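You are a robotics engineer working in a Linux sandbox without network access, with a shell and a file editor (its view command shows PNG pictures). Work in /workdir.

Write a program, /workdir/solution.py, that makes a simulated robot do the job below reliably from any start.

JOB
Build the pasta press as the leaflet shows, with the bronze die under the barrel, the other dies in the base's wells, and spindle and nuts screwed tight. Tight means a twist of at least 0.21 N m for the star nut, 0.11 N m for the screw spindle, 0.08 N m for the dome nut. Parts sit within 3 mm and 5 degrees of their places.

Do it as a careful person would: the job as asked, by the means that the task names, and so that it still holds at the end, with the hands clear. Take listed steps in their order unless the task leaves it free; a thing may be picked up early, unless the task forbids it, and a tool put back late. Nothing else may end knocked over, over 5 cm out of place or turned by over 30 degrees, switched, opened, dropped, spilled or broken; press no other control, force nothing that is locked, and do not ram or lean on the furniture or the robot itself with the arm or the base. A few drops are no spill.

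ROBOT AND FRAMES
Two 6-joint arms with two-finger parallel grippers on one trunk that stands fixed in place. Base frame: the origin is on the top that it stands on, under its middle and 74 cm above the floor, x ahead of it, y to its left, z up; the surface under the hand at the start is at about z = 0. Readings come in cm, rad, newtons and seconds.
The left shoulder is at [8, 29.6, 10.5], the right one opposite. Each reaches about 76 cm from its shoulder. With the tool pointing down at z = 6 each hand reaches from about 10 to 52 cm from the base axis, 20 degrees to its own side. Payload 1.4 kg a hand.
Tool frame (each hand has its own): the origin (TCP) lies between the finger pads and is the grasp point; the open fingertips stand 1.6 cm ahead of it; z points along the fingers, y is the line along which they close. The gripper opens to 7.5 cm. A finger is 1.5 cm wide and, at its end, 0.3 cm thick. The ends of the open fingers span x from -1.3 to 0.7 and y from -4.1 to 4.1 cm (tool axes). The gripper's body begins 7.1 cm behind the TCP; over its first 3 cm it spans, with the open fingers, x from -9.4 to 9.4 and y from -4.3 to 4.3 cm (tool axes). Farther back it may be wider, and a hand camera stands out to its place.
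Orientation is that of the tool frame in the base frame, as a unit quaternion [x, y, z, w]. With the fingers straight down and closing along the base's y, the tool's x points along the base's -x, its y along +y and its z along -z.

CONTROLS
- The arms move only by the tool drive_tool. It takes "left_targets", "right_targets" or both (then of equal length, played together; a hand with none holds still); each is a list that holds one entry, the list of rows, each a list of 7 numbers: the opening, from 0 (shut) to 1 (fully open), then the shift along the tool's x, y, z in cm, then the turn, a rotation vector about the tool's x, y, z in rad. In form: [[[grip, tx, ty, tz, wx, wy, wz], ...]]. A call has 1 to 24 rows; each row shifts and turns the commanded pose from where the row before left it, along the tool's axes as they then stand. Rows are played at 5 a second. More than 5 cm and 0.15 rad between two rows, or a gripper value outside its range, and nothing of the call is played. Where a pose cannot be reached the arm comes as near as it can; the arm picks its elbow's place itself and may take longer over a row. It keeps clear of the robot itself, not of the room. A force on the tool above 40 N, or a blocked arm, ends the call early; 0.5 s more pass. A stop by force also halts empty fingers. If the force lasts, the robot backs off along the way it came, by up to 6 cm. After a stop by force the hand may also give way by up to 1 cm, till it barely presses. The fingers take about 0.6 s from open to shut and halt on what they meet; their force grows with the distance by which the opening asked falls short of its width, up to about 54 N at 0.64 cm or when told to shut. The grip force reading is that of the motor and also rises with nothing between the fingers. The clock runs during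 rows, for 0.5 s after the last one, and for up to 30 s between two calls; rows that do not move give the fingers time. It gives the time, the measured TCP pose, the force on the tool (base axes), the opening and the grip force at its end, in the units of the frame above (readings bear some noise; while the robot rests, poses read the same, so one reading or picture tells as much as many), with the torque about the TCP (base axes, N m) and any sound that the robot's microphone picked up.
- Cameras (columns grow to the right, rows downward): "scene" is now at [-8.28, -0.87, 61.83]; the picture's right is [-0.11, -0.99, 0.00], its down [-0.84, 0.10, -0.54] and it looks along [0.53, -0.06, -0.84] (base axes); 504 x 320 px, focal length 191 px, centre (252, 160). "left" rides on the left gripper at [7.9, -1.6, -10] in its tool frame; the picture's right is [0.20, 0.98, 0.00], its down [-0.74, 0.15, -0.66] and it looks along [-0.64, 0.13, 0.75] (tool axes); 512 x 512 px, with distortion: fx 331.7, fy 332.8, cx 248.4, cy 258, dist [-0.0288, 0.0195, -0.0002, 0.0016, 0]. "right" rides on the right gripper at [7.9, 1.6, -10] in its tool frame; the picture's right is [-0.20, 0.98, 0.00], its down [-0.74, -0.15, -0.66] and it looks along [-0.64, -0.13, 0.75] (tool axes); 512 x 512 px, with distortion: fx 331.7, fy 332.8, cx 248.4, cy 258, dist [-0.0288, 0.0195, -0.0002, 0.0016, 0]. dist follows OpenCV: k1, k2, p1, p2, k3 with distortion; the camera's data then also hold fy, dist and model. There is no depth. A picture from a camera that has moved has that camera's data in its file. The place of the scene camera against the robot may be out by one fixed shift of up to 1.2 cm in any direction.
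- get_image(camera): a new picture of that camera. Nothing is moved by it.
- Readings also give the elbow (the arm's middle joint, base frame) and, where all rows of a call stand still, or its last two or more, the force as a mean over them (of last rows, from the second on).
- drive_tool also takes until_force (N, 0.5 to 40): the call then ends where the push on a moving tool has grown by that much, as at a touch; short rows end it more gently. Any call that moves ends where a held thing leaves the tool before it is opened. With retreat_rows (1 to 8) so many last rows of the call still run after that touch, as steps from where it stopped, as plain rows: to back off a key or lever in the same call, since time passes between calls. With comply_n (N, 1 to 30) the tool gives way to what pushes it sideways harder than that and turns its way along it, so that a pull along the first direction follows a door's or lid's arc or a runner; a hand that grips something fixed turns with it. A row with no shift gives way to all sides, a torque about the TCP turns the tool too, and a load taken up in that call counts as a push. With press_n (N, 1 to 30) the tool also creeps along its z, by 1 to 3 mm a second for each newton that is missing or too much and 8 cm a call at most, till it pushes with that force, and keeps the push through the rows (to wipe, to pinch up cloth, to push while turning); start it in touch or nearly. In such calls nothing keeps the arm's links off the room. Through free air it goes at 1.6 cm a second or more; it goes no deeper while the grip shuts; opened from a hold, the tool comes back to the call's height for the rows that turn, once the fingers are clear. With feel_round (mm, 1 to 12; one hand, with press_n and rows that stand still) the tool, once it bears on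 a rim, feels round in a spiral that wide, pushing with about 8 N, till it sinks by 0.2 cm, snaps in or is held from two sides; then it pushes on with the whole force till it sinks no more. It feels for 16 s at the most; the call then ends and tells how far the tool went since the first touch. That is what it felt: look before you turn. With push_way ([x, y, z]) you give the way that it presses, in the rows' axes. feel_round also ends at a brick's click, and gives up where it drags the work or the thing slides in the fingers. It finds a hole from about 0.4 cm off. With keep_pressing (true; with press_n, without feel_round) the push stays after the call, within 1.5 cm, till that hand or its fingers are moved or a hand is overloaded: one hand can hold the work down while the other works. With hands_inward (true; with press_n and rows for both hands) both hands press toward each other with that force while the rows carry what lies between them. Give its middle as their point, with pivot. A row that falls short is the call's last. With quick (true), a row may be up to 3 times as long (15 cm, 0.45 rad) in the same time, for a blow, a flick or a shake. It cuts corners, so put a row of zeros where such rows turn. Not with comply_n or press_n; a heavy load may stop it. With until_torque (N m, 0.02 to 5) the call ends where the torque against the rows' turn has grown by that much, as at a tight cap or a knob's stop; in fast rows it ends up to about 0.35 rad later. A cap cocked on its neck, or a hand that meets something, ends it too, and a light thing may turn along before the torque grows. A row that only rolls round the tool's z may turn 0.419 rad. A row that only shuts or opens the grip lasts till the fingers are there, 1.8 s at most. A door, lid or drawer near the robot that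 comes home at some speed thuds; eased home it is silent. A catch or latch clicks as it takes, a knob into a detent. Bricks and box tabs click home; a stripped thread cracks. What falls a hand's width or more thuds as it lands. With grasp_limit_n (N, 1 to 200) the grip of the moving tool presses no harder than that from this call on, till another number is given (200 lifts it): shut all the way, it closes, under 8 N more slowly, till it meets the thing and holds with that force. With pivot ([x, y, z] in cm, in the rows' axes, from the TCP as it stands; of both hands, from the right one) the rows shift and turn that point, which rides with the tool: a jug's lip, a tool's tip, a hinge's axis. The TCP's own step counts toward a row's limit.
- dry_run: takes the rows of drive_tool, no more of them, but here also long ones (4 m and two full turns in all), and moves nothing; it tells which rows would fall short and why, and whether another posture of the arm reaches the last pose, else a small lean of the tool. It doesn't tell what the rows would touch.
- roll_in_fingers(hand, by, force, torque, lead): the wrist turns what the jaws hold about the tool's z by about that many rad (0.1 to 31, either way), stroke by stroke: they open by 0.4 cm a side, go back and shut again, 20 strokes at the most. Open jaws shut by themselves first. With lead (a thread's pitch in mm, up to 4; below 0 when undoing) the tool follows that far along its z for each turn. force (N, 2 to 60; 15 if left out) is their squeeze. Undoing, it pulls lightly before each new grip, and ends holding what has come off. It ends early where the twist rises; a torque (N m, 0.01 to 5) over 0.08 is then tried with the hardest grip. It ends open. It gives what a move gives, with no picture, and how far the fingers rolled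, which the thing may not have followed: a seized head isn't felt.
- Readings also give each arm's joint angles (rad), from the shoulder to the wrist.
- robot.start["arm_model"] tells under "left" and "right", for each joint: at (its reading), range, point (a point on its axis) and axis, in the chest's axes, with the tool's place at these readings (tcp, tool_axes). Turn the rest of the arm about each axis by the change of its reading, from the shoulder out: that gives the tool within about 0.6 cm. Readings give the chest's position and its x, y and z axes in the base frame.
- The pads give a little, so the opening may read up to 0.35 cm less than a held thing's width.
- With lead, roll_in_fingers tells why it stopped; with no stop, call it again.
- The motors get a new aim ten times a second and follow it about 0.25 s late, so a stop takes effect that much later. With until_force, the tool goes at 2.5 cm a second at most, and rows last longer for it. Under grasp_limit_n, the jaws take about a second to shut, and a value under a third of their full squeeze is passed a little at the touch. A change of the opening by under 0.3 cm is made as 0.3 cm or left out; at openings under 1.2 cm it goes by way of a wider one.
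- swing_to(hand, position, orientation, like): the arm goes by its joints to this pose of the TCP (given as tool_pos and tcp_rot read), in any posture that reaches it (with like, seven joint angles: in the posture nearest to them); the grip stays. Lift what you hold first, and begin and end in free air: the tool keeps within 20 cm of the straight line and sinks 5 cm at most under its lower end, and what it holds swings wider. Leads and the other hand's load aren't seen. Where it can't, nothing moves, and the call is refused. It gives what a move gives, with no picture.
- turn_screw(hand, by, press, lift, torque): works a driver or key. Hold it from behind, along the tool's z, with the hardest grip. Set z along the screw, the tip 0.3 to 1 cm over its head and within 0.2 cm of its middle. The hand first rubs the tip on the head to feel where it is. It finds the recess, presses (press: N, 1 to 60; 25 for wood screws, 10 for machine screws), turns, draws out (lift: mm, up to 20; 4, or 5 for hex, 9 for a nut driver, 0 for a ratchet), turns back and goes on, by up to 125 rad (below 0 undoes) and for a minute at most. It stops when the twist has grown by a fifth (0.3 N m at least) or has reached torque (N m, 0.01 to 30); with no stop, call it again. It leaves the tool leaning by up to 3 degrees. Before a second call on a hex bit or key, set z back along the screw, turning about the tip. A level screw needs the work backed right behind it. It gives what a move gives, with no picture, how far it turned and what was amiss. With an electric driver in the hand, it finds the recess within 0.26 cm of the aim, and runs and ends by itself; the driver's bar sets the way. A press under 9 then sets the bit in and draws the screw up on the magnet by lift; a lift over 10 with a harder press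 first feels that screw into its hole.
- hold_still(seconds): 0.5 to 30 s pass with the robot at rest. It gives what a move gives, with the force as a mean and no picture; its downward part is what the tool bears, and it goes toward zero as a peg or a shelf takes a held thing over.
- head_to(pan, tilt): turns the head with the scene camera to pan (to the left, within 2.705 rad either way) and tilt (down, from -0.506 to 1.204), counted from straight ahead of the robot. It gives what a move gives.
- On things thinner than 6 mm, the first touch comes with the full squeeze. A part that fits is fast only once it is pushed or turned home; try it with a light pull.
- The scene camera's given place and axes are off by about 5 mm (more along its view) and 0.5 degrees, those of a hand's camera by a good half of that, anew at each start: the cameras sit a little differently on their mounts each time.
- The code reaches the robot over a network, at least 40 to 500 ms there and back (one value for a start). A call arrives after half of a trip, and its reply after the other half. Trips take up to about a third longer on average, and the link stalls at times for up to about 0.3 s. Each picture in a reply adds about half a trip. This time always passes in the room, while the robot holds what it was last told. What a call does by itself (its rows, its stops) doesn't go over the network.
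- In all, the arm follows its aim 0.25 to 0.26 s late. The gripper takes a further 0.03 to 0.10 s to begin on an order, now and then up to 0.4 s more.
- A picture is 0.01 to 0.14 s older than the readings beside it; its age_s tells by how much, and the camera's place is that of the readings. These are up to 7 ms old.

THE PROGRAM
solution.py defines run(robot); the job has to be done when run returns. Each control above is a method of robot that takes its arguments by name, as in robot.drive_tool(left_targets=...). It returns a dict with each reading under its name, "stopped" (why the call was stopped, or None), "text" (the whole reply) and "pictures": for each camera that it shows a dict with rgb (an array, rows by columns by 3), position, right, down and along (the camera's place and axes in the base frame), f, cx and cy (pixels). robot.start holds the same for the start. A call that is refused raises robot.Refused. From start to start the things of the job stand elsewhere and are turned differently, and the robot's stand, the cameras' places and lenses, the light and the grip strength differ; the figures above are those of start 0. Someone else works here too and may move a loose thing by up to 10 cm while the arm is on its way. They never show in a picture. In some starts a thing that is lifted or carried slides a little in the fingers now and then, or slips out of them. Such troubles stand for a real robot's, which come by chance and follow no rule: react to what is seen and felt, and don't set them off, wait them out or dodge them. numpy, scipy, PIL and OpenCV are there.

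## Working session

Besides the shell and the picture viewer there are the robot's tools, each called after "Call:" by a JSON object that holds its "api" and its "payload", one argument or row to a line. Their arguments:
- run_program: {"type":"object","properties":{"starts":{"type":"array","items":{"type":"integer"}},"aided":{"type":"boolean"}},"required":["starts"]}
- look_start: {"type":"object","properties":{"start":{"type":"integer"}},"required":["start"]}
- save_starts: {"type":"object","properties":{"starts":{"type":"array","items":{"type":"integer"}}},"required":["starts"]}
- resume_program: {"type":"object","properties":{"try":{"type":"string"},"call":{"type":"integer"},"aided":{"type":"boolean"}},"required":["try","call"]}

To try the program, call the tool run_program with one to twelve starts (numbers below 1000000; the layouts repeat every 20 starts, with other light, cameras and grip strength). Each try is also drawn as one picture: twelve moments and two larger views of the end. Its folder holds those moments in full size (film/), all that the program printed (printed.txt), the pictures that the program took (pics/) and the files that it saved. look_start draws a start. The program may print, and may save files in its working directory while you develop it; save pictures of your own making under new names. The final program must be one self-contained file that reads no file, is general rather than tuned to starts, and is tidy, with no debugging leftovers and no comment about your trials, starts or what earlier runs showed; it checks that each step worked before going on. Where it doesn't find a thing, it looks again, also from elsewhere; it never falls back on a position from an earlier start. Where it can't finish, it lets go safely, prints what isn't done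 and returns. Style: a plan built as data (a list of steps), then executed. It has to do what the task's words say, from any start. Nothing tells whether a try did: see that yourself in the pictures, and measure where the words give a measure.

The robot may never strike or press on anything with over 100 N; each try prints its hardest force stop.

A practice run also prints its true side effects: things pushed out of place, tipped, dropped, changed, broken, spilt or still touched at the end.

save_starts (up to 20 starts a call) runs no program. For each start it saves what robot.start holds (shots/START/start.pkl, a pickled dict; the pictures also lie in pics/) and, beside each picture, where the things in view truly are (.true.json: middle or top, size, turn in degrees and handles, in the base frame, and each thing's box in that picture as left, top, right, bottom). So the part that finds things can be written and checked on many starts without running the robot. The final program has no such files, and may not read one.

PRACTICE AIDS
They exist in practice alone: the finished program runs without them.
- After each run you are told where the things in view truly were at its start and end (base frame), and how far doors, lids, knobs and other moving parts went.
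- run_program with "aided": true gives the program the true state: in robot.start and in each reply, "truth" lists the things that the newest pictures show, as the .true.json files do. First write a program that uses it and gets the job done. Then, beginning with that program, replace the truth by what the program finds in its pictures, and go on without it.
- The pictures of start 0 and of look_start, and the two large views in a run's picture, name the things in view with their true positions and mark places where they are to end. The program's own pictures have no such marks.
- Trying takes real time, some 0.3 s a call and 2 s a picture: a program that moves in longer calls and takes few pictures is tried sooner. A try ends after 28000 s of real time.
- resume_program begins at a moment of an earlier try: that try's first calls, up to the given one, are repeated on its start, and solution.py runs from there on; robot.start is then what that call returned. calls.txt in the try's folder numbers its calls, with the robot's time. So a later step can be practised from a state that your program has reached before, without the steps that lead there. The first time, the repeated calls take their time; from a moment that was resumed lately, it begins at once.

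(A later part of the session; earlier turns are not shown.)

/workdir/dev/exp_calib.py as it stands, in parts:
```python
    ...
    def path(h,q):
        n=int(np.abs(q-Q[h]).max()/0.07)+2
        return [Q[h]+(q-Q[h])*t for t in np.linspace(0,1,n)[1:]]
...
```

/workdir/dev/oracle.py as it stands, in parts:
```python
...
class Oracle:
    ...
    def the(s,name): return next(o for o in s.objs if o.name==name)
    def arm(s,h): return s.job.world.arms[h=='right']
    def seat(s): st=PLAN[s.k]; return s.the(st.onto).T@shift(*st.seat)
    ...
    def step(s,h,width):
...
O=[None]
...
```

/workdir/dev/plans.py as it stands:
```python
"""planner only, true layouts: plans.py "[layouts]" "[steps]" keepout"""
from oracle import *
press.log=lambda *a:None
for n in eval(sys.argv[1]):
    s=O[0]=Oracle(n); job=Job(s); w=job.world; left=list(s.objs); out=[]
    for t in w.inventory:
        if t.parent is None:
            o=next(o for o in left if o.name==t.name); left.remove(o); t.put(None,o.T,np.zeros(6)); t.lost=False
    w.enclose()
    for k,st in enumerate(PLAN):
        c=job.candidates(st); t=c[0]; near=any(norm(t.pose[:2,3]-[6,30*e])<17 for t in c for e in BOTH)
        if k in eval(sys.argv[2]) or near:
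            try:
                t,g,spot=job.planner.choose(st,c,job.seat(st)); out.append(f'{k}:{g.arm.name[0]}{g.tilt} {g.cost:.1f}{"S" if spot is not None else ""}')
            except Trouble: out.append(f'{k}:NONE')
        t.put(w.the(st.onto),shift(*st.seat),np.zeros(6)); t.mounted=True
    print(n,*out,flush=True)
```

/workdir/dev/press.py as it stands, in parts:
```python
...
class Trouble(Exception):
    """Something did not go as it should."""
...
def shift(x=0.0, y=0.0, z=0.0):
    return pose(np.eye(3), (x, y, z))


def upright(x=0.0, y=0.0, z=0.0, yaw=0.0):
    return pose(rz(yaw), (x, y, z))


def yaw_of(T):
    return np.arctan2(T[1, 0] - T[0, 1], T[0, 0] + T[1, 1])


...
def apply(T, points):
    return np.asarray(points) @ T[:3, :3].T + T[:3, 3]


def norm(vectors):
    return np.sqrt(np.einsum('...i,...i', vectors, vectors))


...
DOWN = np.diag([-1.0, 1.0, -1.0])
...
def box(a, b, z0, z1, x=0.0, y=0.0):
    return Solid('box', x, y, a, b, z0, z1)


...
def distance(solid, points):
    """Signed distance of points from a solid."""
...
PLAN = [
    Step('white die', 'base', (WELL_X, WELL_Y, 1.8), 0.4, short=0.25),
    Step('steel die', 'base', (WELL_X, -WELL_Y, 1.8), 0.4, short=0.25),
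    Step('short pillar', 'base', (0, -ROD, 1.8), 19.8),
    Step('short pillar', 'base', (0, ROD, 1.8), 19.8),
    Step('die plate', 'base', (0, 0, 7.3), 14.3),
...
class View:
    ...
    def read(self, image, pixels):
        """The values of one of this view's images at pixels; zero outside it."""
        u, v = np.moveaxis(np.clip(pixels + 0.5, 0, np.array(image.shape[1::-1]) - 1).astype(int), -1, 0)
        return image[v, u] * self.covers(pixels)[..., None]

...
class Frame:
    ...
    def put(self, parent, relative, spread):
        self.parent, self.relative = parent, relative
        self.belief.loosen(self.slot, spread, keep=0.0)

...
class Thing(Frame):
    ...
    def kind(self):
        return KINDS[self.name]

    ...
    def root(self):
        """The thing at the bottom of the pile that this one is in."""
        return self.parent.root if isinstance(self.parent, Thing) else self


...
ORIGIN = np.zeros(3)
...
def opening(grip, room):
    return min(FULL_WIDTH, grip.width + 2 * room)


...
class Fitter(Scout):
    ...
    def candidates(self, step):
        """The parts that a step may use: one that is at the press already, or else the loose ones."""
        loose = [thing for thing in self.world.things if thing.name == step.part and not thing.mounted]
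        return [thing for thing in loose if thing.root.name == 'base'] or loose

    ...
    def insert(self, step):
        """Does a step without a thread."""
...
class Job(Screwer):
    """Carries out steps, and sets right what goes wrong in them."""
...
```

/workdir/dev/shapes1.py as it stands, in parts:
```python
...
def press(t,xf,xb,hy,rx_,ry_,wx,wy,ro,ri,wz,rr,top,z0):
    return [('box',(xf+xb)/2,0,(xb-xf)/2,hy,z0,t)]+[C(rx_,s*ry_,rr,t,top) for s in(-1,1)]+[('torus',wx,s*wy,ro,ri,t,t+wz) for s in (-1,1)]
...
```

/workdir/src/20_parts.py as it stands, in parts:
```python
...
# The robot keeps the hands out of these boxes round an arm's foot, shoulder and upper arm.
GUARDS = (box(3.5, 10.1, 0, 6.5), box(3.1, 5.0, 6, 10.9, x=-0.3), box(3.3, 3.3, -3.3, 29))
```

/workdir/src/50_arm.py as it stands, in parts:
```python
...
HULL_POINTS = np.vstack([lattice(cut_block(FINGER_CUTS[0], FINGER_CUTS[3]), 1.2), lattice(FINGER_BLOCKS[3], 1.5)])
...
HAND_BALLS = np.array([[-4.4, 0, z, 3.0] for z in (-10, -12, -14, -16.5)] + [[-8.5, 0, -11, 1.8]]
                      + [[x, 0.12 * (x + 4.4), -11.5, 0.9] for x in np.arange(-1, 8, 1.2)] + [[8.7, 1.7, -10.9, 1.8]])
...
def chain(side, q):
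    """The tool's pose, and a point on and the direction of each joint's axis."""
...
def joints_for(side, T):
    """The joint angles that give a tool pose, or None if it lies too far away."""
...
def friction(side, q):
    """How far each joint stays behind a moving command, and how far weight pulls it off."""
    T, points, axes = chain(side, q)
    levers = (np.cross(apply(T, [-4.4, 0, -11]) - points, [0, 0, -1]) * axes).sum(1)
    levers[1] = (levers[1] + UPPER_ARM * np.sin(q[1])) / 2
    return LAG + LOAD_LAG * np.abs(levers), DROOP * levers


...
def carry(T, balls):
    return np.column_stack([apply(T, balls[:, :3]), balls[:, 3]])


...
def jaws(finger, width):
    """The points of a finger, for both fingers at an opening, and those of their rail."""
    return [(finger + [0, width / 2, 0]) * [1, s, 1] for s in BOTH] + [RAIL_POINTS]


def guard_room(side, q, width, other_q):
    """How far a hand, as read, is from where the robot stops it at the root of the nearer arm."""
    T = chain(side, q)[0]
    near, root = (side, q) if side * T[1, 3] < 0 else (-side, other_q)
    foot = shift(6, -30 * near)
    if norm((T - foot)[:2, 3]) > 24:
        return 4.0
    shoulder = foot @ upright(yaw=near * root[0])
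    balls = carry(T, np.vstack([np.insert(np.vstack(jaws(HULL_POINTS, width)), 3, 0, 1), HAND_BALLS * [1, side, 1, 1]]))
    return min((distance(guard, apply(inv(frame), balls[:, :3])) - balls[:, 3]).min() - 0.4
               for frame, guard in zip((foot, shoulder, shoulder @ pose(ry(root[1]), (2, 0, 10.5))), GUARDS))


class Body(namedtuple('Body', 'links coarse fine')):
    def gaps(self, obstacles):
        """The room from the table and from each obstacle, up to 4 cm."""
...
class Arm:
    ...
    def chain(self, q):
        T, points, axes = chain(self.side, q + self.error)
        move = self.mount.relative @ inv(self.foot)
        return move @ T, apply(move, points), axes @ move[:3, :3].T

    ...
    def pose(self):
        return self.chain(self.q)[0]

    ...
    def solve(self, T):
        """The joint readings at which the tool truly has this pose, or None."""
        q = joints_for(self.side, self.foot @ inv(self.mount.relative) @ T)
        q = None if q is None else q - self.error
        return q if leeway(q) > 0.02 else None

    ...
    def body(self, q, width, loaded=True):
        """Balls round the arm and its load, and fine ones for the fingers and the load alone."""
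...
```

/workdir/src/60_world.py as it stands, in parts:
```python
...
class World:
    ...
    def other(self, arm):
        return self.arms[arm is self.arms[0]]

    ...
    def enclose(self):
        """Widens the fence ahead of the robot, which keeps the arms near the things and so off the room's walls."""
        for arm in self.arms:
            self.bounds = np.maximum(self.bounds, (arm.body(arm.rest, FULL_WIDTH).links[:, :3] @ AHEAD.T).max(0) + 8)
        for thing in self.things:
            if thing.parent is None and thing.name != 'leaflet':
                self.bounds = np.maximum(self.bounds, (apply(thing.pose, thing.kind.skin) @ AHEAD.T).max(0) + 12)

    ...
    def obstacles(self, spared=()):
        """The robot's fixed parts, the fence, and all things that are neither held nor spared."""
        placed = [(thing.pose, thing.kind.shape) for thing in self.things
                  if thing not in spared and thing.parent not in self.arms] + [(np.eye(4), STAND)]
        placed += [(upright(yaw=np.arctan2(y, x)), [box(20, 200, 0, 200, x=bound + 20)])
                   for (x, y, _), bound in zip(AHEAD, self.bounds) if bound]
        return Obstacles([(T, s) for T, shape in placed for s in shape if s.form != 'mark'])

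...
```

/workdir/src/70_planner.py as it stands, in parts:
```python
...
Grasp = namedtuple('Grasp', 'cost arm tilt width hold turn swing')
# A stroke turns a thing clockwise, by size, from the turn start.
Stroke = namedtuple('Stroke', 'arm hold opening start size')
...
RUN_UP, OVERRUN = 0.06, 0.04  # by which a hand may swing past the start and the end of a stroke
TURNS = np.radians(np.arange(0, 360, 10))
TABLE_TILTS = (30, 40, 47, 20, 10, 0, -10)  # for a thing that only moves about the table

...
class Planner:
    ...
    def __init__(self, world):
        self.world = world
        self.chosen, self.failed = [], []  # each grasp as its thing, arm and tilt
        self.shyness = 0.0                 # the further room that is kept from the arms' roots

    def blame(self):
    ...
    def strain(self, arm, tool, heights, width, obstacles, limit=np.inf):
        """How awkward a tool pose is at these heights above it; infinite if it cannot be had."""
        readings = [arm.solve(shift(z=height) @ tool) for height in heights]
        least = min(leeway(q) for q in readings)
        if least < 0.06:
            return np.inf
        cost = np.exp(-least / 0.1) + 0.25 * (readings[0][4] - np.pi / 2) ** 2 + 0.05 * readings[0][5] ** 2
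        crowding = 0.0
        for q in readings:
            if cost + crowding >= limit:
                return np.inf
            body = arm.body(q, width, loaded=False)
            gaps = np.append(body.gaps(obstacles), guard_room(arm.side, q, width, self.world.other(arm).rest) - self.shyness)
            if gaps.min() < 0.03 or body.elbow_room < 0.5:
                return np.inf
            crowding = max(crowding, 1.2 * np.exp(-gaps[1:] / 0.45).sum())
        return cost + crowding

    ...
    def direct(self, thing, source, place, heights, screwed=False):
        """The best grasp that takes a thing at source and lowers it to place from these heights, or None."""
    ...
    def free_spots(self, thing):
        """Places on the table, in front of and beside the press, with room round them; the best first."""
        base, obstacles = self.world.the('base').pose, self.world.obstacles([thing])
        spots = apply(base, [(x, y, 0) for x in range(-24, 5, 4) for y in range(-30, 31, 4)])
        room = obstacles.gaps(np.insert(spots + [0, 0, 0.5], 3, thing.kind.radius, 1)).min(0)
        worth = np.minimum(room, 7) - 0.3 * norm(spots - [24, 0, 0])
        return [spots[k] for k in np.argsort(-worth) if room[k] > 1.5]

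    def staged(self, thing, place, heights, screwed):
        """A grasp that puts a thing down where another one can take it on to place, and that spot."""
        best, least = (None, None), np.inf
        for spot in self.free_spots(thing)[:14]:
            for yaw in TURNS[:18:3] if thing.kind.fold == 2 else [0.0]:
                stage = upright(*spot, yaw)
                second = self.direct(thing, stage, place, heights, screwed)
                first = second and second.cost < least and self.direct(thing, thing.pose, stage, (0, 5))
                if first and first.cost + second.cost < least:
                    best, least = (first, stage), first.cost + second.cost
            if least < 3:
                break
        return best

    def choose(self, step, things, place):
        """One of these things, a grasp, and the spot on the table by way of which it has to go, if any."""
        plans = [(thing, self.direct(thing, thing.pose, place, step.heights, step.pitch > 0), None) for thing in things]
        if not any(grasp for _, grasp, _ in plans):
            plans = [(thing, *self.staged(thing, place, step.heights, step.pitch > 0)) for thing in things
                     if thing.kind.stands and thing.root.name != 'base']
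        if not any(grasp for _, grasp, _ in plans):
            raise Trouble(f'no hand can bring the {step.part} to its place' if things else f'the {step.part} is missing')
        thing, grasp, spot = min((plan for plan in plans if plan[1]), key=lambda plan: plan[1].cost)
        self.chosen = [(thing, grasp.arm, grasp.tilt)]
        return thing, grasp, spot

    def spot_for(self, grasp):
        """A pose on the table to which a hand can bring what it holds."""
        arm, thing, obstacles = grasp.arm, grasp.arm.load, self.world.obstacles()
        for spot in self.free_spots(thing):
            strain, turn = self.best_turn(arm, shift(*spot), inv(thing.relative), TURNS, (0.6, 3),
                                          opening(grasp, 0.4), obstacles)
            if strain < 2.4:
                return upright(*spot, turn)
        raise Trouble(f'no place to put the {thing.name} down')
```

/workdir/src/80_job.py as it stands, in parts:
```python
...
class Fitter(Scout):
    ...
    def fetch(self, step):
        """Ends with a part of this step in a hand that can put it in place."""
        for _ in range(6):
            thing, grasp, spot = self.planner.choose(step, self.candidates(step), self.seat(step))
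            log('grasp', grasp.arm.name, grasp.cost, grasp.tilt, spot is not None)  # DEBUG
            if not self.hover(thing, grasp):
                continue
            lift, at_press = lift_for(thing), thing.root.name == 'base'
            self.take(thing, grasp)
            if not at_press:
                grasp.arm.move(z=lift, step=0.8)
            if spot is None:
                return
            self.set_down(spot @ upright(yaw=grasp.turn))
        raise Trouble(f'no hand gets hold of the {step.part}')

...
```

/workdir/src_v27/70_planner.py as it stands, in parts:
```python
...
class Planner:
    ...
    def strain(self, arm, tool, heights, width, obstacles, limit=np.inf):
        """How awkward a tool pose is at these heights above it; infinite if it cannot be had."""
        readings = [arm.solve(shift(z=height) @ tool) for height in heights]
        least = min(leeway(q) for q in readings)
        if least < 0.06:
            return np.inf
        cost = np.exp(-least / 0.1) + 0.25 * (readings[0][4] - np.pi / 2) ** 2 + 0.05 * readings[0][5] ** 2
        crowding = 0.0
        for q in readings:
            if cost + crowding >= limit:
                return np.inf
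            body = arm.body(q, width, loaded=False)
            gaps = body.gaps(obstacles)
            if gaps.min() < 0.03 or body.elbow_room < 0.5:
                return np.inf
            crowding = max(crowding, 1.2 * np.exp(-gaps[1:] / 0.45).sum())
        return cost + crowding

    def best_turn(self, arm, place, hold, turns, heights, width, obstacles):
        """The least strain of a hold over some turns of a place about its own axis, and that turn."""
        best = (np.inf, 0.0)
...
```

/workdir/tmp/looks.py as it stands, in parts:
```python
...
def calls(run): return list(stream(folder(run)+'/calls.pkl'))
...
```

```bash
cd /workdir; grep -H "out of reach" runs/02[0-9]*/log.txt | cut -c1-260 | head -20; cat tmp/looks.py; cat tmp/t2.py
```

```text
runs/027_start142/log.txt: 692 1539.0 NOTE right hand out of reach, approached as far as the arm can row 7 (row 7: the arm would meet the other arm; short by 0.6 cm and 0.0 rad)
runs/027_start142/log.txt: 701 1564.2 NOTE right hand out of reach, approached as far as the arm can row 1 (row 1: the arm would meet the robot's body; short by 0.6 cm and 0.0 rad)
runs/027_start142/log.txt: 710 1591.4 NOTE right hand out of reach, approached as far as the arm can row 1 (row 1: the arm would meet the robot's body; short by 0.5 cm and 0.0 rad)
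runs/027_start142/log.txt: 719 1617.4 NOTE right hand out of reach, approached as far as the arm can row 1 (row 1: the arm would meet the robot's body; short by 0.5 cm and 0.0 rad)
import sys,glob,pickle,cv2,json; sys.path.insert(0,'/workdir/dev'); sys.path.insert(0,'/workdir/tmp')
from rig import *
def folder(run): return sorted(glob.glob(f'/workdir/runs/{run}*'))[0]
def stream(f):
    f=open(f,'rb')
    while True:
        try: yield pickle.load(f)
        except (EOFError,pickle.UnpicklingError): return
def calls(run): return list(stream(folder(run)+'/calls.pkl'))
def views(run,ids):
    """n -> (cam, view, world, shares)"""
    run=folder(run); L={l[0]:l for l in stream(run+'/looks.pkl') if l[0] in ids}; P={n:r for nm,k,r,n in stream(run+'/calls.pkl') if nm=='get_image'}; out={}
    files=dict(zip(P,sorted((f for f in glob.glob(run+'/pics/*.png') if '/000_' not in f),key=lambda f:int(f.split('/')[-1].split('_')[0]))[-len(P):]))
    for n in sorted(L):
        _,cam,vp,w,sh=L[n]; p=P[n]['pictures'][cam]
        if 'rgb' not in p: p['rgb']=cv2.imread(files[n])[:,:,::-1].copy()
        v=View(p,w.head if cam=='scene' else w.arms[cam=='right'].camera); v.pose=vp; out[n]=(cam,v,w,sh)
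    return out
def tile(n,cam,v,w,sh,c=None,half=None,size=400,t=None,dots=True):
    H,W=v.rgb.shape[:2]
    if c is None: c,half=(W/2,H/2),W/2
    S=size/(2*half)*(1 if cam=='scene' else -1); M=np.array([[S,0,size/2-S*c[0]],[0,S,size/2-S*c[1]]])
    im=cv2.warpAffine(v.rgb[:,:,::-1],M,(size,size),flags=cv2.INTER_CUBIC)
    for u,s in zip(w.things,sh):
        if s is None or not dots: continue
        for p in Match(v,u.kind.lines or u.kind.shape,u.pose,np.zeros((6,1)),u.middle,w.cover(v.eye,[u])).edges(np.zeros(1))[1]:
            q=M@[*p,1]; cv2.circle(im,(int(q[0]*16),int(q[1]*16)),16,(0,255,255) if u is t else (0,255,0) if s>SEEN else (255,0,255),-1,cv2.LINE_AA,4)
    cv2.putText(im,f'{n} {cam}',(5,15),0,.5,(255,255,255),1); return im
def sheet(tiles,cols=4):
    while len(tiles)%cols and len(tiles)>cols: tiles.append(0*tiles[0])
    cv2.imwrite('/workdir/tmp/m0.png',np.vstack([np.hstack(tiles[i:i+cols]) for i in range(0,len(tiles),cols)]))
from looks import *
C=calls(sys.argv[1]); a,b=int(sys.argv[2]),int(sys.argv[3]); t=0
for nm,kw,r,n in C[1:]:
    dt=r.get('t',t)-t; t=r.get('t',t); rows=(kw.get('left_targets') or kw.get('right_targets') or [[]])[0]
    h='left' if 'left_targets' in kw else 'right'
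    if a<=n<=b: print(n,nm,len(rows),rows and round(rows[-1][0],2),{k:v for k,v in kw.items() if 'targets' not in k},'sim %.1f real %.1f'%(dt,r['real']),r.get(h+'_grip_width'),r.get(h+'_grip_force'),r.get(h+'_force'),r.get(h+'_wrist_torque'))
```

```bash
cd /workdir/tmp; cat > g1.py <<'E'
from looks import *
import sys
for run in ('027_start142','027_start153','027_start140'):
  low=[]
  for nm,kw,r,n in calls(run)[1:]:
    if 'left_tool_pos' not in r: continue
    q={h:joints_for(SIDES[h],pose(Rotation.from_quat(r[h+'_tcp_rot']).as_matrix(),r[h+'_tool_pos'])) for h in SIDES}
    for h,o in permutations(SIDES):
        g=guard_room(SIDES[h],q[h],r[h+'_grip_width'],q[o])
        if g<1.0 and (h+'_targets') in kw: print(run[-3:],n,h,'%.2f'%g,r[h+'_tool_pos'],r[h+'_grip_width'],[k for k in r if 'out of' in k] and 'SHORT')
E
python3 g1.py | head -70
```

```text
142 701 right 0.75 [13.89, 23.97, 7.83] 5.49 SHORT
142 710 right 0.82 [13.92, 23.93, 7.93] 5.49 SHORT
142 711 right 0.90 [13.76, 21.79, 8.49] 5.49 []
142 719 right 0.81 [13.93, 23.97, 7.95] 5.49 SHORT
153 678 left 0.74 [14.33, 37.28, 7.39] 4.64 []
153 680 left 0.66 [14.39, 37.34, 6.31] 4.64 []
153 681 left 0.05 [14.42, 37.3, 3.27] 4.64 []
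153 683 left 0.06 [14.5, 37.41, 2.62] 4.64 []
153 684 left 0.04 [14.5, 37.37, 2.59] 4.64 []
153 685 left 0.07 [14.52, 37.32, 2.54] 4.64 []
153 686 left 0.67 [14.52, 37.3, 2.52] 2.76 []
140 320 right 0.71 [15.53, 25.12, 2.74] 6.41 []
```

```bash
cd /workdir/tmp; cat > g2.py <<'E'
from looks import *
def parts(side,q,width,oq):
    T=chain(side,q)[0]; near,root=(side,q) if side*T[1,3]<0 else (-side,oq); foot=shift(6,-30*near); sh=foot@upright(yaw=near*root[0])
    b=carry(T,np.vstack([np.insert(np.vstack(jaws(HULL_POINTS,width)),3,0,1),HAND_BALLS*[1,side,1,1]])); out=[]
    for f,g in zip((foot,sh,sh@pose(ry(root[1]),(2,0,10.5))),GUARDS):
        d=distance(g,apply(inv(f),b[:,:3]))-b[:,3]; k=d.argmin(); out.append(f'{d[k]:.2f} {apply(inv(f),b[k,:3]).round(1)}')
    return out
run,a,b=sys.argv[1],int(sys.argv[2]),int(sys.argv[3]); C=calls(run)
rd=lambda r,h:pose(Rotation.from_quat(r[h+'_tcp_rot']).as_matrix(),r[h+'_tool_pos']); cmd={h:rd(C[0][2],h) for h in SIDES}
for nm,kw,r,n in C[1:]:
    if nm=='swing_to': cmd[kw['hand']]=pose(Rotation.from_quat(kw['orientation']).as_matrix(),kw['position'])
    for h,o in permutations(SIDES):
        rows=kw.get(h+'_targets',[[]])[0]
        for i,row in enumerate(rows):
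            cmd[h]=cmd[h]@pose(Rotation.from_rotvec(row[4:]).as_matrix(),row[1:4]); q=joints_for(SIDES[h],cmd[h]); oq=joints_for(SIDES[o],rd(r,o))
            if a<=n<=b and guard_room(SIDES[h],q,r[h+'_grip_width'],oq)<.9: print(n,i+1,cmd[h][:3,3],r[h+'_grip_width'],parts(SIDES[h],q,r[h+'_grip_width'],oq),round(oq[0],2))
        if rows and (r['stopped'] or any('out of' in k for k in r)): cmd[h]=rd(r,h); a<=n<=b and print('  STOP',r[h+'_tool_pos'],[r[k] for k in r if 'out of' in k])
E
python3 g2.py 027_start142 690 720; python3 g2.py 027_start153 680 686 | awk 'NR%3==0';  python3 g2.py 027_start140 300 330 | awk 'NR%3==0'
```

```text
692 6 [13.58 24.05  9.02] 5.49 ['1.52 [ 4.5 -5.2  7.7]', '1.03 [ 0.4 -6.  11. ]', '2.05 [ 2.6 -5.3  9.5]'] -0.71
692 7 [13.57 24.46  8.63] 5.49 ['1.23 [ 4.5 -4.8  7.3]', '0.71 [ 0.6 -5.7 10.6]', '1.73 [ 2.6 -5.   9. ]'] -0.71
692 8 [13.56 24.74  8.36] 5.49 ['1.08 [ 4.5 -4.5  7. ]', '0.49 [ 0.8 -5.5 10.3]', '1.51 [ 2.6 -4.8  8.7]'] -0.71
  STOP [13.81, 23.31, 8.99] ['row 7 (row 7: the arm would meet the other arm; short by 0.6 cm and 0.0 rad)']
699 11 [13.95 24.31  8.44] 5.49 ['1.47 [ 4.8 -4.9  7.1]', '1.06 [ 0.8 -6.1 10.4]', '2.05 [ 2.7 -5.3  8.7]'] -0.71
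699 12 [13.95 24.59  8.17] 5.49 ['1.37 [ 4.6 -5.2  7.3]', '0.83 [ 0.8 -5.8 11.2]', '1.83 [ 2.7 -5.1  8.4]'] -0.71
701 1 [13.51 23.82  5.97] 5.49 ['0.06 [ 3.6 -7.7  6.5]', '0.84 [-0.2 -5.8 11.2]', '1.91 [ 1.  -5.2  6.9]'] -0.71
701 2 [13.51 23.82  5.97] 5.49 ['0.06 [ 3.6 -7.7  6.5]', '0.84 [-0.2 -5.8 11.2]', '1.91 [ 1.  -5.2  6.9]'] -0.71
  STOP [13.89, 23.97, 7.83] ["row 1 (row 1: the arm would meet the robot's body; short by 0.6 cm and 0.0 rad)"]
708 20 [14.02 24.34  8.46] 5.49 ['1.54 [ 4.9 -4.9  7.1]', '1.08 [ 0.9 -6.1 10.4]', '2.04 [ 2.8 -5.3  8.7]'] -0.71
708 21 [14.01 24.6   8.19] 5.49 ['1.43 [ 4.7 -5.2  7.3]', '0.85 [ 0.9 -5.8 11.2]', '1.83 [ 2.8 -5.1  8.4]'] -0.71
710 1 [13.52 23.81  5.98] 5.49 ['0.07 [ 3.6 -7.7  6.5]', '0.85 [-0.2 -5.8 11.2]', '1.92 [ 1.  -5.2  6.9]'] -0.71
710 2 [13.52 23.81  5.98] 5.49 ['0.07 [ 3.6 -7.7  6.5]', '0.85 [-0.2 -5.8 11.2]', '1.92 [ 1.  -5.2  6.9]'] -0.71
  STOP [13.92, 23.93, 7.93] ["row 1 (row 1: the arm would meet the robot's body; short by 0.5 cm and 0.0 rad)"]
717 13 [14.02 24.34  8.48] 5.49 ['1.55 [ 4.9 -4.8  7.1]', '1.07 [ 0.9 -6.1 10.4]', '2.04 [ 2.8 -5.3  8.7]'] -0.71
717 14 [14.01 24.61  8.2 ] 5.49 ['1.44 [ 4.7 -5.2  7.3]', '0.85 [ 0.9 -5.8 11.3]', '1.83 [ 2.8 -5.1  8.4]'] -0.71
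719 1 [13.52 23.82  5.98] 5.49 ['0.06 [ 3.6 -7.7  6.5]', '0.84 [-0.2 -5.8 11.2]', '1.91 [ 1.  -5.2  6.9]'] -0.71
719 2 [13.52 23.82  5.98] 5.49 ['0.06 [ 3.6 -7.7  6.5]', '0.84 [-0.2 -5.8 11.2]', '1.91 [ 1.  -5.2  6.9]'] -0.71
  STOP [13.93, 23.97, 7.95] ["row 1 (row 1: the arm would meet the robot's body; short by 0.5 cm and 0.0 rad)"]
680 3 [14.21 37.29  5.88] 4.64 ['1.12 [ 4.6 10.1  6.7]', '4.12 [ 6.8  0.5 11.8]', '0.92 [ 4.2  0.1 -3.3]'] -0.72
681 3 [14.2  37.25  3.63] 4.64 ['0.52 [ 3.9 10.3  6.7]', '3.99 [6.8 0.5 9.6]', '0.51 [ 3.8  0.5 -3. ]'] -0.72
683 1 [14.88 37.07  2.66] 4.64 ['0.69 [ 4.  10.2  7. ]', '4.11 [ 6.9 -0.1  8.5]', '0.74 [ 4.  -0.1 -2.9]'] -0.72
683 4 [14.28 37.39  2.4 ] 4.64 ['0.28 [ 3.8 10.1  6.1]', '4.07 [6.9 0.4 8.3]', '0.64 [ 3.9  0.4 -3. ]'] -0.72
683 7 [14.06 37.37  1.99] 4.64 ['-0.01 [3.4 9.6 6.5]', '3.94 [ 5.4 -9.8 12.7]', '0.42 [ 3.7  0.5 -3.3]'] -0.72
684 1 [15.06 37.4   3.18] 4.64 ['0.96 [ 4.4 10.   6.8]', '4.36 [ 7.2 -0.  10.2]', '0.75 [ 3.9 -0.  -3.8]'] -0.72
684 4 [14.18 37.32  2.13] 4.64 ['0.12 [3.5 9.5 6.6]', '3.98 [6.8 0.4 8.1]', '0.47 [ 3.8  0.4 -3.2]'] -0.72
684 7 [13.96 37.3   1.74] 4.64 ['-0.14 [3.4 9.5 6.3]', '3.83 [ 5.3 -9.8 12.5]', '0.28 [ 3.6  0.5 -3.4]'] -0.72
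685 1 [14.99 37.38  3.01] 4.64 ['0.88 [ 4.4 10.   6.6]', '4.33 [ 7.1 -0.  10.1]', '0.77 [ 3.8 -0.  -3.9]'] -0.72
685 4 [14.1  37.28  1.98] 4.64 ['-0.02 [3.5 9.5 6.5]', '3.93 [6.7 0.4 7.9]', '0.38 [ 3.7  0.4 -3.3]'] -0.72
685 7 [13.88 37.26  1.57] 4.64 ['-0.20 [3.3 9.5 6.1]', '3.73 [ 5.3 -9.7 12.3]', '0.27 [ 3.5  0.5 -3.5]'] -0.72
686 1 [13.77 37.25  1.41] 2.76 ['0.45 [3.9 9.9 6.7]', '3.63 [ 5.2 -9.7 12.1]', '0.79 [ 3.8  0.2 -3.9]'] -0.72
320 6 [15.42 25.1   1.64] 6.41 ['0.67 [ 4.2 -5.9  6.2]', '1.36 [-1.7 -6.4 10.6]', '2.83 [-1.3 -6.1  2.5]'] -0.72
320 9 [15.36 25.04  1.11] 6.41 ['0.42 [ 3.8 -5.9  6.8]', '1.12 [-1.9 -6.1 11.2]', '2.76 [-1.6 -6.1  2.1]'] -0.72
```

```bash
cd /workdir; python3 - <<'E'
import sys; sys.path.insert(0,'/workdir/tmp'); from ed import *
sub('20_parts.py','box(3.1, 5.0, 6, 10.9, x=-0.3)','box(3.1, 5.35, 6, 11, x=-0.3)')
sub('50_arm.py','''def guard_room(side, q, width, other_q):
    """How far a hand, as read, is from where the robot stops it at the root of the nearer arm."""
    T = chain(side, q)[0]
    near, root = (side, q) if side * T[1, 3] < 0 else (-side, other_q)
    foot = shift(6, -30 * near)
    if norm((T - foot)[:2, 3]) > 24:
        return 4.0
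    shoulder = foot @ upright(yaw=near * root[0])
    balls = carry(T, np.vstack([np.insert(np.vstack(jaws(HULL_POINTS, width)), 3, 0, 1), HAND_BALLS * [1, side, 1, 1]]))
''','''def guard_room(side, q, width, other_q, heading=0.0):
    """How far a hand's command is from where the robot stops it, at the root of the nearer arm."""
    x, y, _ = chain(side, q)[0][:3, 3]
    if np.hypot(x - 6, abs(y) - 30) > 24:
        return 4.0
    lag, droop = friction(side, q)
    near, root = (side, q) if side * y < 0 else (-side, other_q)
    foot = shift(6, -30 * near)
    shoulder = foot @ upright(yaw=near * root[0])
    balls = np.vstack([np.insert(np.vstack(jaws(HULL_POINTS, width)), 3, 0, 1), HAND_BALLS * [1, side, 1, 1]])
    balls = carry(chain(side, q + heading * lag - droop)[0], balls)
''')
sub('70_planner.py','''            gaps = np.append(body.gaps(obstacles), guard_room(arm.side, q, width, self.world.other(arm).rest) - self.shyness)
            if gaps.min() < 0.03 or body.elbow_room < 0.5:
                return np.inf
            crowding = max(crowding, 1.2 * np.exp(-gaps[1:] / 0.45).sum())
''','''            gaps = body.gaps(obstacles)
            if gaps.min() < 0.03 or body.elbow_room < 0.5:
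                return np.inf
            guard = guard_room(arm.side, q, width, self.world.other(arm).rest, np.sign(readings[0] - readings[-1]))
            if guard < -0.3:
                return np.inf
            crowding = max(crowding, 1.2 * np.exp(-gaps[1:] / 0.45).sum() + 3 * np.exp((self.shyness - guard) / 0.45))
''',
'''        self.shyness = 0.0                 # the further room that is kept from the arms' roots
''','''        self.shyness = 0.0                 # of the arms' roots; it grows with each failure
''',
'''        """A grasp that puts a thing down where another one can take it on to place, and that spot."""
        best, least = (None, None), np.inf
''','''        """A plan that puts a thing down where another grasp can take it on to place."""
        best = Plan(np.inf, thing, None, None)
''',
'''                first = second and second.cost < least and self.direct(thing, thing.pose, stage, (0, 5))
                if first and first.cost + second.cost < least:
                    best, least = (first, stage), first.cost + second.cost
            if least < 3:
                break
''','''                first = second and second.cost < best.cost and self.direct(thing, thing.pose, stage, (0, 5))
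                if first and first.cost + second.cost < best.cost:
                    best = Plan(first.cost + second.cost, thing, first, stage)
            if best.cost < 3 + 0.3 * rank:
                break
''',
"        for spot in self.free_spots(thing)[:14]:", "        for rank, spot in enumerate(self.free_spots(thing)[:14]):",
'''# A stroke turns''','''# spot is the pose on the table by way of which the thing has to go, if any.
Plan = namedtuple('Plan', 'cost thing grasp spot')
# A stroke turns''')
cut('70_planner.py','    def choose(self','    def spot_for','''    def choose(self, step, things, place):
        """The best plan that brings one of these things to the place of a step."""
        if not things:
            raise Trouble(f'the {step.part} is missing')
        self.shyness = 0.4 * sum(failed[0] in things for failed in self.failed)
        grasps = [self.direct(thing, thing.pose, place, step.heights, step.pitch > 0) for thing in things]
        plans = [Plan(grasp.cost if grasp else np.inf, thing, grasp, None) for thing, grasp in zip(things, grasps)]
        if min(plan.cost for plan in plans) > AWKWARD:
            plans += [self.staged(thing, place, step.heights, step.pitch > 0) for thing in things
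                      if thing.kind.stands and thing.root.name != 'base']
        best = min(plans, key=lambda plan: plan.cost + (plan.spot is not None))
        if not best.grasp:
            raise Trouble(f'no hand can bring the {step.part} to its place')
        self.chosen = [(best.thing, best.grasp.arm, best.grasp.tilt)]
        return best

''')
sub('70_planner.py','''TURNS = np.radians(np.arange(0, 360, 10))
''','''AWKWARD = 3.5  # the cost of a grasp above which a way round is sought
TURNS = np.radians(np.arange(0, 360, 10))
''')
sub('80_job.py','            thing, grasp, spot = self.planner.choose','            _, thing, grasp, spot = self.planner.choose')
E
sed -i 's/t,g,spot=job.planner.choose(st,c,job.seat(st)); out.append(f.{k}:{g.arm.name\[0\]}{g.tilt} {g.cost:.1f}/t0=time.process_time(); cost,t,g,spot=job.planner.choose(st,c,job.seat(st)); out.append(f'"'"'{k}:{g.arm.name[0]}{g.tilt} {g.cost:.1f}({time.process_time()-t0:.0f}s)/' dev/plans.py; python3 build.py; cd dev; (python3 plans.py "range(0,20,2)" "[]" & python3 plans.py "range(1,20,2)" "[]"; wait)
```

```text
0 1:r40 2.5(0s)
1 10:r47 0.4(0s) 13:l35 1.4(0s) 14:l30 2.4(0s)
2 10:r47 2.6(0s) 13:l35 1.0(0s) 14:l0 1.8(1s)S 17:l42 1.8(0s)
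3 7:l40 3.2(0s) 17:l45 1.2(1s)
4 7:l30 1.0(0s) 10:r47 0.5(0s) 13:l35 1.1(1s) 14:l35 1.2(0s)
5 7:l40 2.0(0s) 13:l35 1.0(1s) 14:l35 1.3(0s)
7 17:l45 1.2(0s)
6 13:l40 1.1(0s) 14:l-10 4.2(4s)S
9 7:l30 0.8(0s) 10:l30 0.5(1s)S 13:l35 1.3(0s) 14:l0 0.9(1s)S 17:r0 1.7(2s)S
11 1:r40 2.3(0s)
13 7:l30 0.9(0s) 13:l35 1.1(0s) 14:l-10 1.6(0s)S 17:l45 1.2(0s)
8 7:l30 0.8(0s) 10:r47 1.7(1s)S 13:l40 1.0(0s) 14:l35 2.7(0s)
15 7:l30 0.9(0s) 10:r42 0.1(0s) 13:l35 1.2(0s) 14:l0 0.9(1s)S
10 7:l30 0.9(0s) 10:r47 0.3(0s) 13:l40 1.1(1s) 14:l35 1.3(0s)
12 7:l35 1.1(0s) 13:l35 1.1(1s) 14:l35 1.4(0s) 17:l45 1.3(0s)
14 10:r47 0.8(0s)
16 10:r42 0.1(0s) 17:l45 1.1(0s)
18 7:l40 1.4(0s) 13:l35 1.0(0s) 14:l-10 1.0(1s)S
17 13:l35 1.4(0s) 14:l-10 1.0(1s)S 17:l47 4.2(6s)S
19 7:l30 0.9(0s) 10:r42 0.2(0s)
```

```bash
cd /workdir/dev; cat > plans2.py <<'E'
from oracle import *
exec(open('../tmp/g2.py').read().split('run,a,b')[0].split('\n',1)[1])
press.log=lambda *a:None
for n,k0 in eval(sys.argv[1]):
    s=O[0]=Oracle(n); job=Job(s); w=job.world; left=list(s.objs)
    for t in w.inventory:
        if t.parent is None:
            o=next(o for o in left if o.name==t.name); left.remove(o); t.put(None,o.T,np.zeros(6)); t.lost=False
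    w.enclose()
    for k,st in enumerate(PLAN):
        c=job.candidates(st); t=c[0]
        if k==k0 or len(c)>1 and k>12:
            cost,t,g,spot=job.planner.choose(st,c,job.seat(st))
        if k==k0:
            a=g.arm; T=t.pose@g.hold; q=a.solve(T); qh=a.solve(shift(z=5)@T); lag,droop=friction(a.side,q)
            print(n,t.name,t.pose[:2,3],a.name,g.tilt,g.width,'az',round(np.degrees(yaw_of(T@pose(DOWN,ORIGIN)))),'cost %.1f'%g.cost,spot is not None,'q',q,'tcp',T[:3,3])
            for x in (q,qh): print('    ',parts(a.side,x+np.sign(q-qh)*lag-droop,opening(g,.8),w.other(a).rest),np.sort(a.body(x,opening(g,.8)).gaps(w.obstacles([t])))[:3])
        t.put(w.the(st.onto),shift(*st.seat),np.zeros(6)); t.mounted=True
E
python3 plans2.py "[(6,14),(17,17),(3,7),(2,10),(8,10),(0,1),(9,17),(8,14)]"
```

```text
6 star nut [11.2 42.1] left -10 2.9 az 113 cost 4.2 True q [-1.44 -0.17  2.44  1.01  1.49  0.52] tcp [11.14 42.24  1.96]
     ['0.50 [ 2.7 10.6  0.5]', '4.79 [ 7.9 -8.3 14. ]', '4.03 [ 6.4 -8.3  2.6]'] [0.16 0.19 4.  ]
     ['0.54 [ 2.8 10.6  5.5]', '7.91 [10.7  0.4 11.4]', '4.84 [ 8.1 -0.5 -4.1]'] [4. 4. 4.]
17 dome nut [ 13.55 -27.02] left 47 2.5 az -131 cost 4.2 True q [ 1.29  0.91  1.04  0.65  0.9  -0.81] tcp [ 13.99 -26.53   1.8 ]
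     ['0.45 [4.  4.3 5.8]', '0.34 [ 1.7  5.7 10.2]', '2.28 [ 2.6  5.6 -0.4]'] [0.13 0.68 1.35]
     ['1.28 [4.8 3.7 6.4]', '0.45 [ 1.8  5.8 10.8]', '2.25 [3.4 5.5 5. ]'] [1.35 1.64 4.  ]
3 piston [ 15.3 -26.6] left 40 1.7 az -116 cost 3.2 False q [ 1.32  0.85  0.98  0.73  1.13 -0.57] tcp [ 15.55 -26.08   5.12]
     ['3.38 [6.7 2.9 7.6]', '0.67 [ 2.5  6.  10.9]', '1.50 [3.3 4.8 6.5]'] [0.81 3.18 3.37]
     ['5.69 [ 7.4  4.  10.6]', '1.70 [ 3.3  6.9 11.5]', '2.61 [4.6 5.6 7.4]'] [2.83 4.   4.  ]
2 crosshead [14.8 24.3] right 47 3.9 az 102 cost 2.6 False q [ 1.33  0.63  1.57  0.16  1.24 -0.31] tcp [14.94 23.66  1.9 ]
     ['0.56 [  4.  -10.2   6.6]', '0.92 [-1.  -6.3 10.7]', '2.83 [-1.9 -6.1  2.8]'] [0.21 1.23 1.6 ]
     ['1.65 [ 5.  -9.   7.1]', '1.45 [-0.2 -6.8 11.2]', '2.80 [ 0.9 -6.1  6.9]'] [2.43 2.71 4.  ]
8 crosshead [14.9 24.5] right 47 3.0 az 87 cost 1.7 True q [ 1.37  0.43  1.9  -0.01  1.45 -0.1 ] tcp [14.59 18.65  1.9 ]
     ['0.97 [  4.5 -10.2   6.5]', '4.02 [-3.1 -9.2 12. ]', '5.94 [-3.5 -9.2  4.1]'] [0.23 2.23 2.94]
     ['1.95 [  5.4 -10.5   6.9]', '4.76 [ -2.3 -10.1  11.4]', '5.91 [-0.6 -9.2  8.2]'] [3.63 3.65 4.  ]
0 steel die [15.  25.2] right 40 4.8 az 132 cost 2.5 False q [ 1.29  0.93  0.94  0.84  0.98 -0.89] tcp [15.39 24.77  2.02]
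     ['1.26 [ 4.8 -6.1  6.5]', '1.81 [ 0.4 -7.2 10.9]', '3.32 [ 3.  -6.6  2.9]'] [0.24 1.67 2.02]
     ['2.75 [ 5.6 -6.   8.2]', '2.54 [ 0.5 -7.8 11.5]', '3.48 [ 3.5 -6.8  8.4]'] [3.13 3.18 4.  ]
9 dome nut [ 16.66 -30.99] right 0 2.5 az -50 cost 1.7 True q [-0.31 -0.45  2.59  1.    1.57  0.56] tcp [ 16.66 -30.99   1.8 ]
     ['3.24 [ 6.5 -3.6  7.6]', '1.68 [ 4.   8.2 12.6]', '0.93 [ 4.1 -1.3 -3.7]'] [0.13 2.1  2.6 ]
     ['4.51 [ 7.9 -2.7  7.5]', '4.83 [ 7.5 -1.2 11.9]', '1.55 [ 4.8 -0.7 -3.6]'] [2.18 4.   4.  ]
8 star nut [ 7.  45.6] left 35 2.9 az 0 cost 2.7 False q [-1.9  -0.27  2.48  1.14  1.01 -1.97] tcp [ 6.48 45.6   2.21]
     ['0.91 [-4.  10.9  6.5]', '6.44 [ 9.1 -6.8 11.4]', '4.27 [ 7.5 -4.2 -3. ]'] [0.43 2.8  3.93]
     ['2.58 [-0.9 12.5  7.3]', '7.64 [10.  -6.4 13.3]', '5.38 [ 8.6 -4.2 -3.6]'] [3.93 4.   4.  ]
```

```bash
cd /workdir; (python3 dev/oracle.py "[17,3]" & python3 dev/oracle.py "[9,6]"; wait)
```

```text
17 sim 1677 (gripped 204) calls 828 pics 215 cpu 88 ['5:  4.9', 'r126', '14: staged 1.0', 'l108', 'l114', '17: staged 5.3', 'l108'] {} [np.float64(0.36), np.float64(0.36), np.float64(0.32), np.float64(0.53)]
9 sim 1800 (gripped 210) calls 879 pics 214 cpu 97 ['s', '0: no watcher', '4: no watcher', '5:  4.9', '10: staged 0.5', 'l108', '14: staged 0.9', 'l96', 'l102', '17: staged 1.7', 'l96'] {} [np.float64(0.36), np.float64(0.37), np.float64(0.44), np.float64(0.33)]
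3 sim 1621 (gripped 202) calls 806 pics 208 cpu 73 ['5:  4.9', 'l108', 'l108', 'l114', 'l108'] {} [np.float64(0.36), np.float64(0.32), np.float64(0.37), np.float64(0.52)]
6 sim 1717 (gripped 200) calls 842 pics 223 cpu 77 ['s', 's', 's', 's', 's', 's', 's', 's', '5:  5.0', 'r120', '14: staged 4.1', 'l114', 'l120', '17: staged 0.1', 'l108'] {} [np.float64(0.38), np.float64(0.35), np.float64(0.33), np.float64(0.34)]
```

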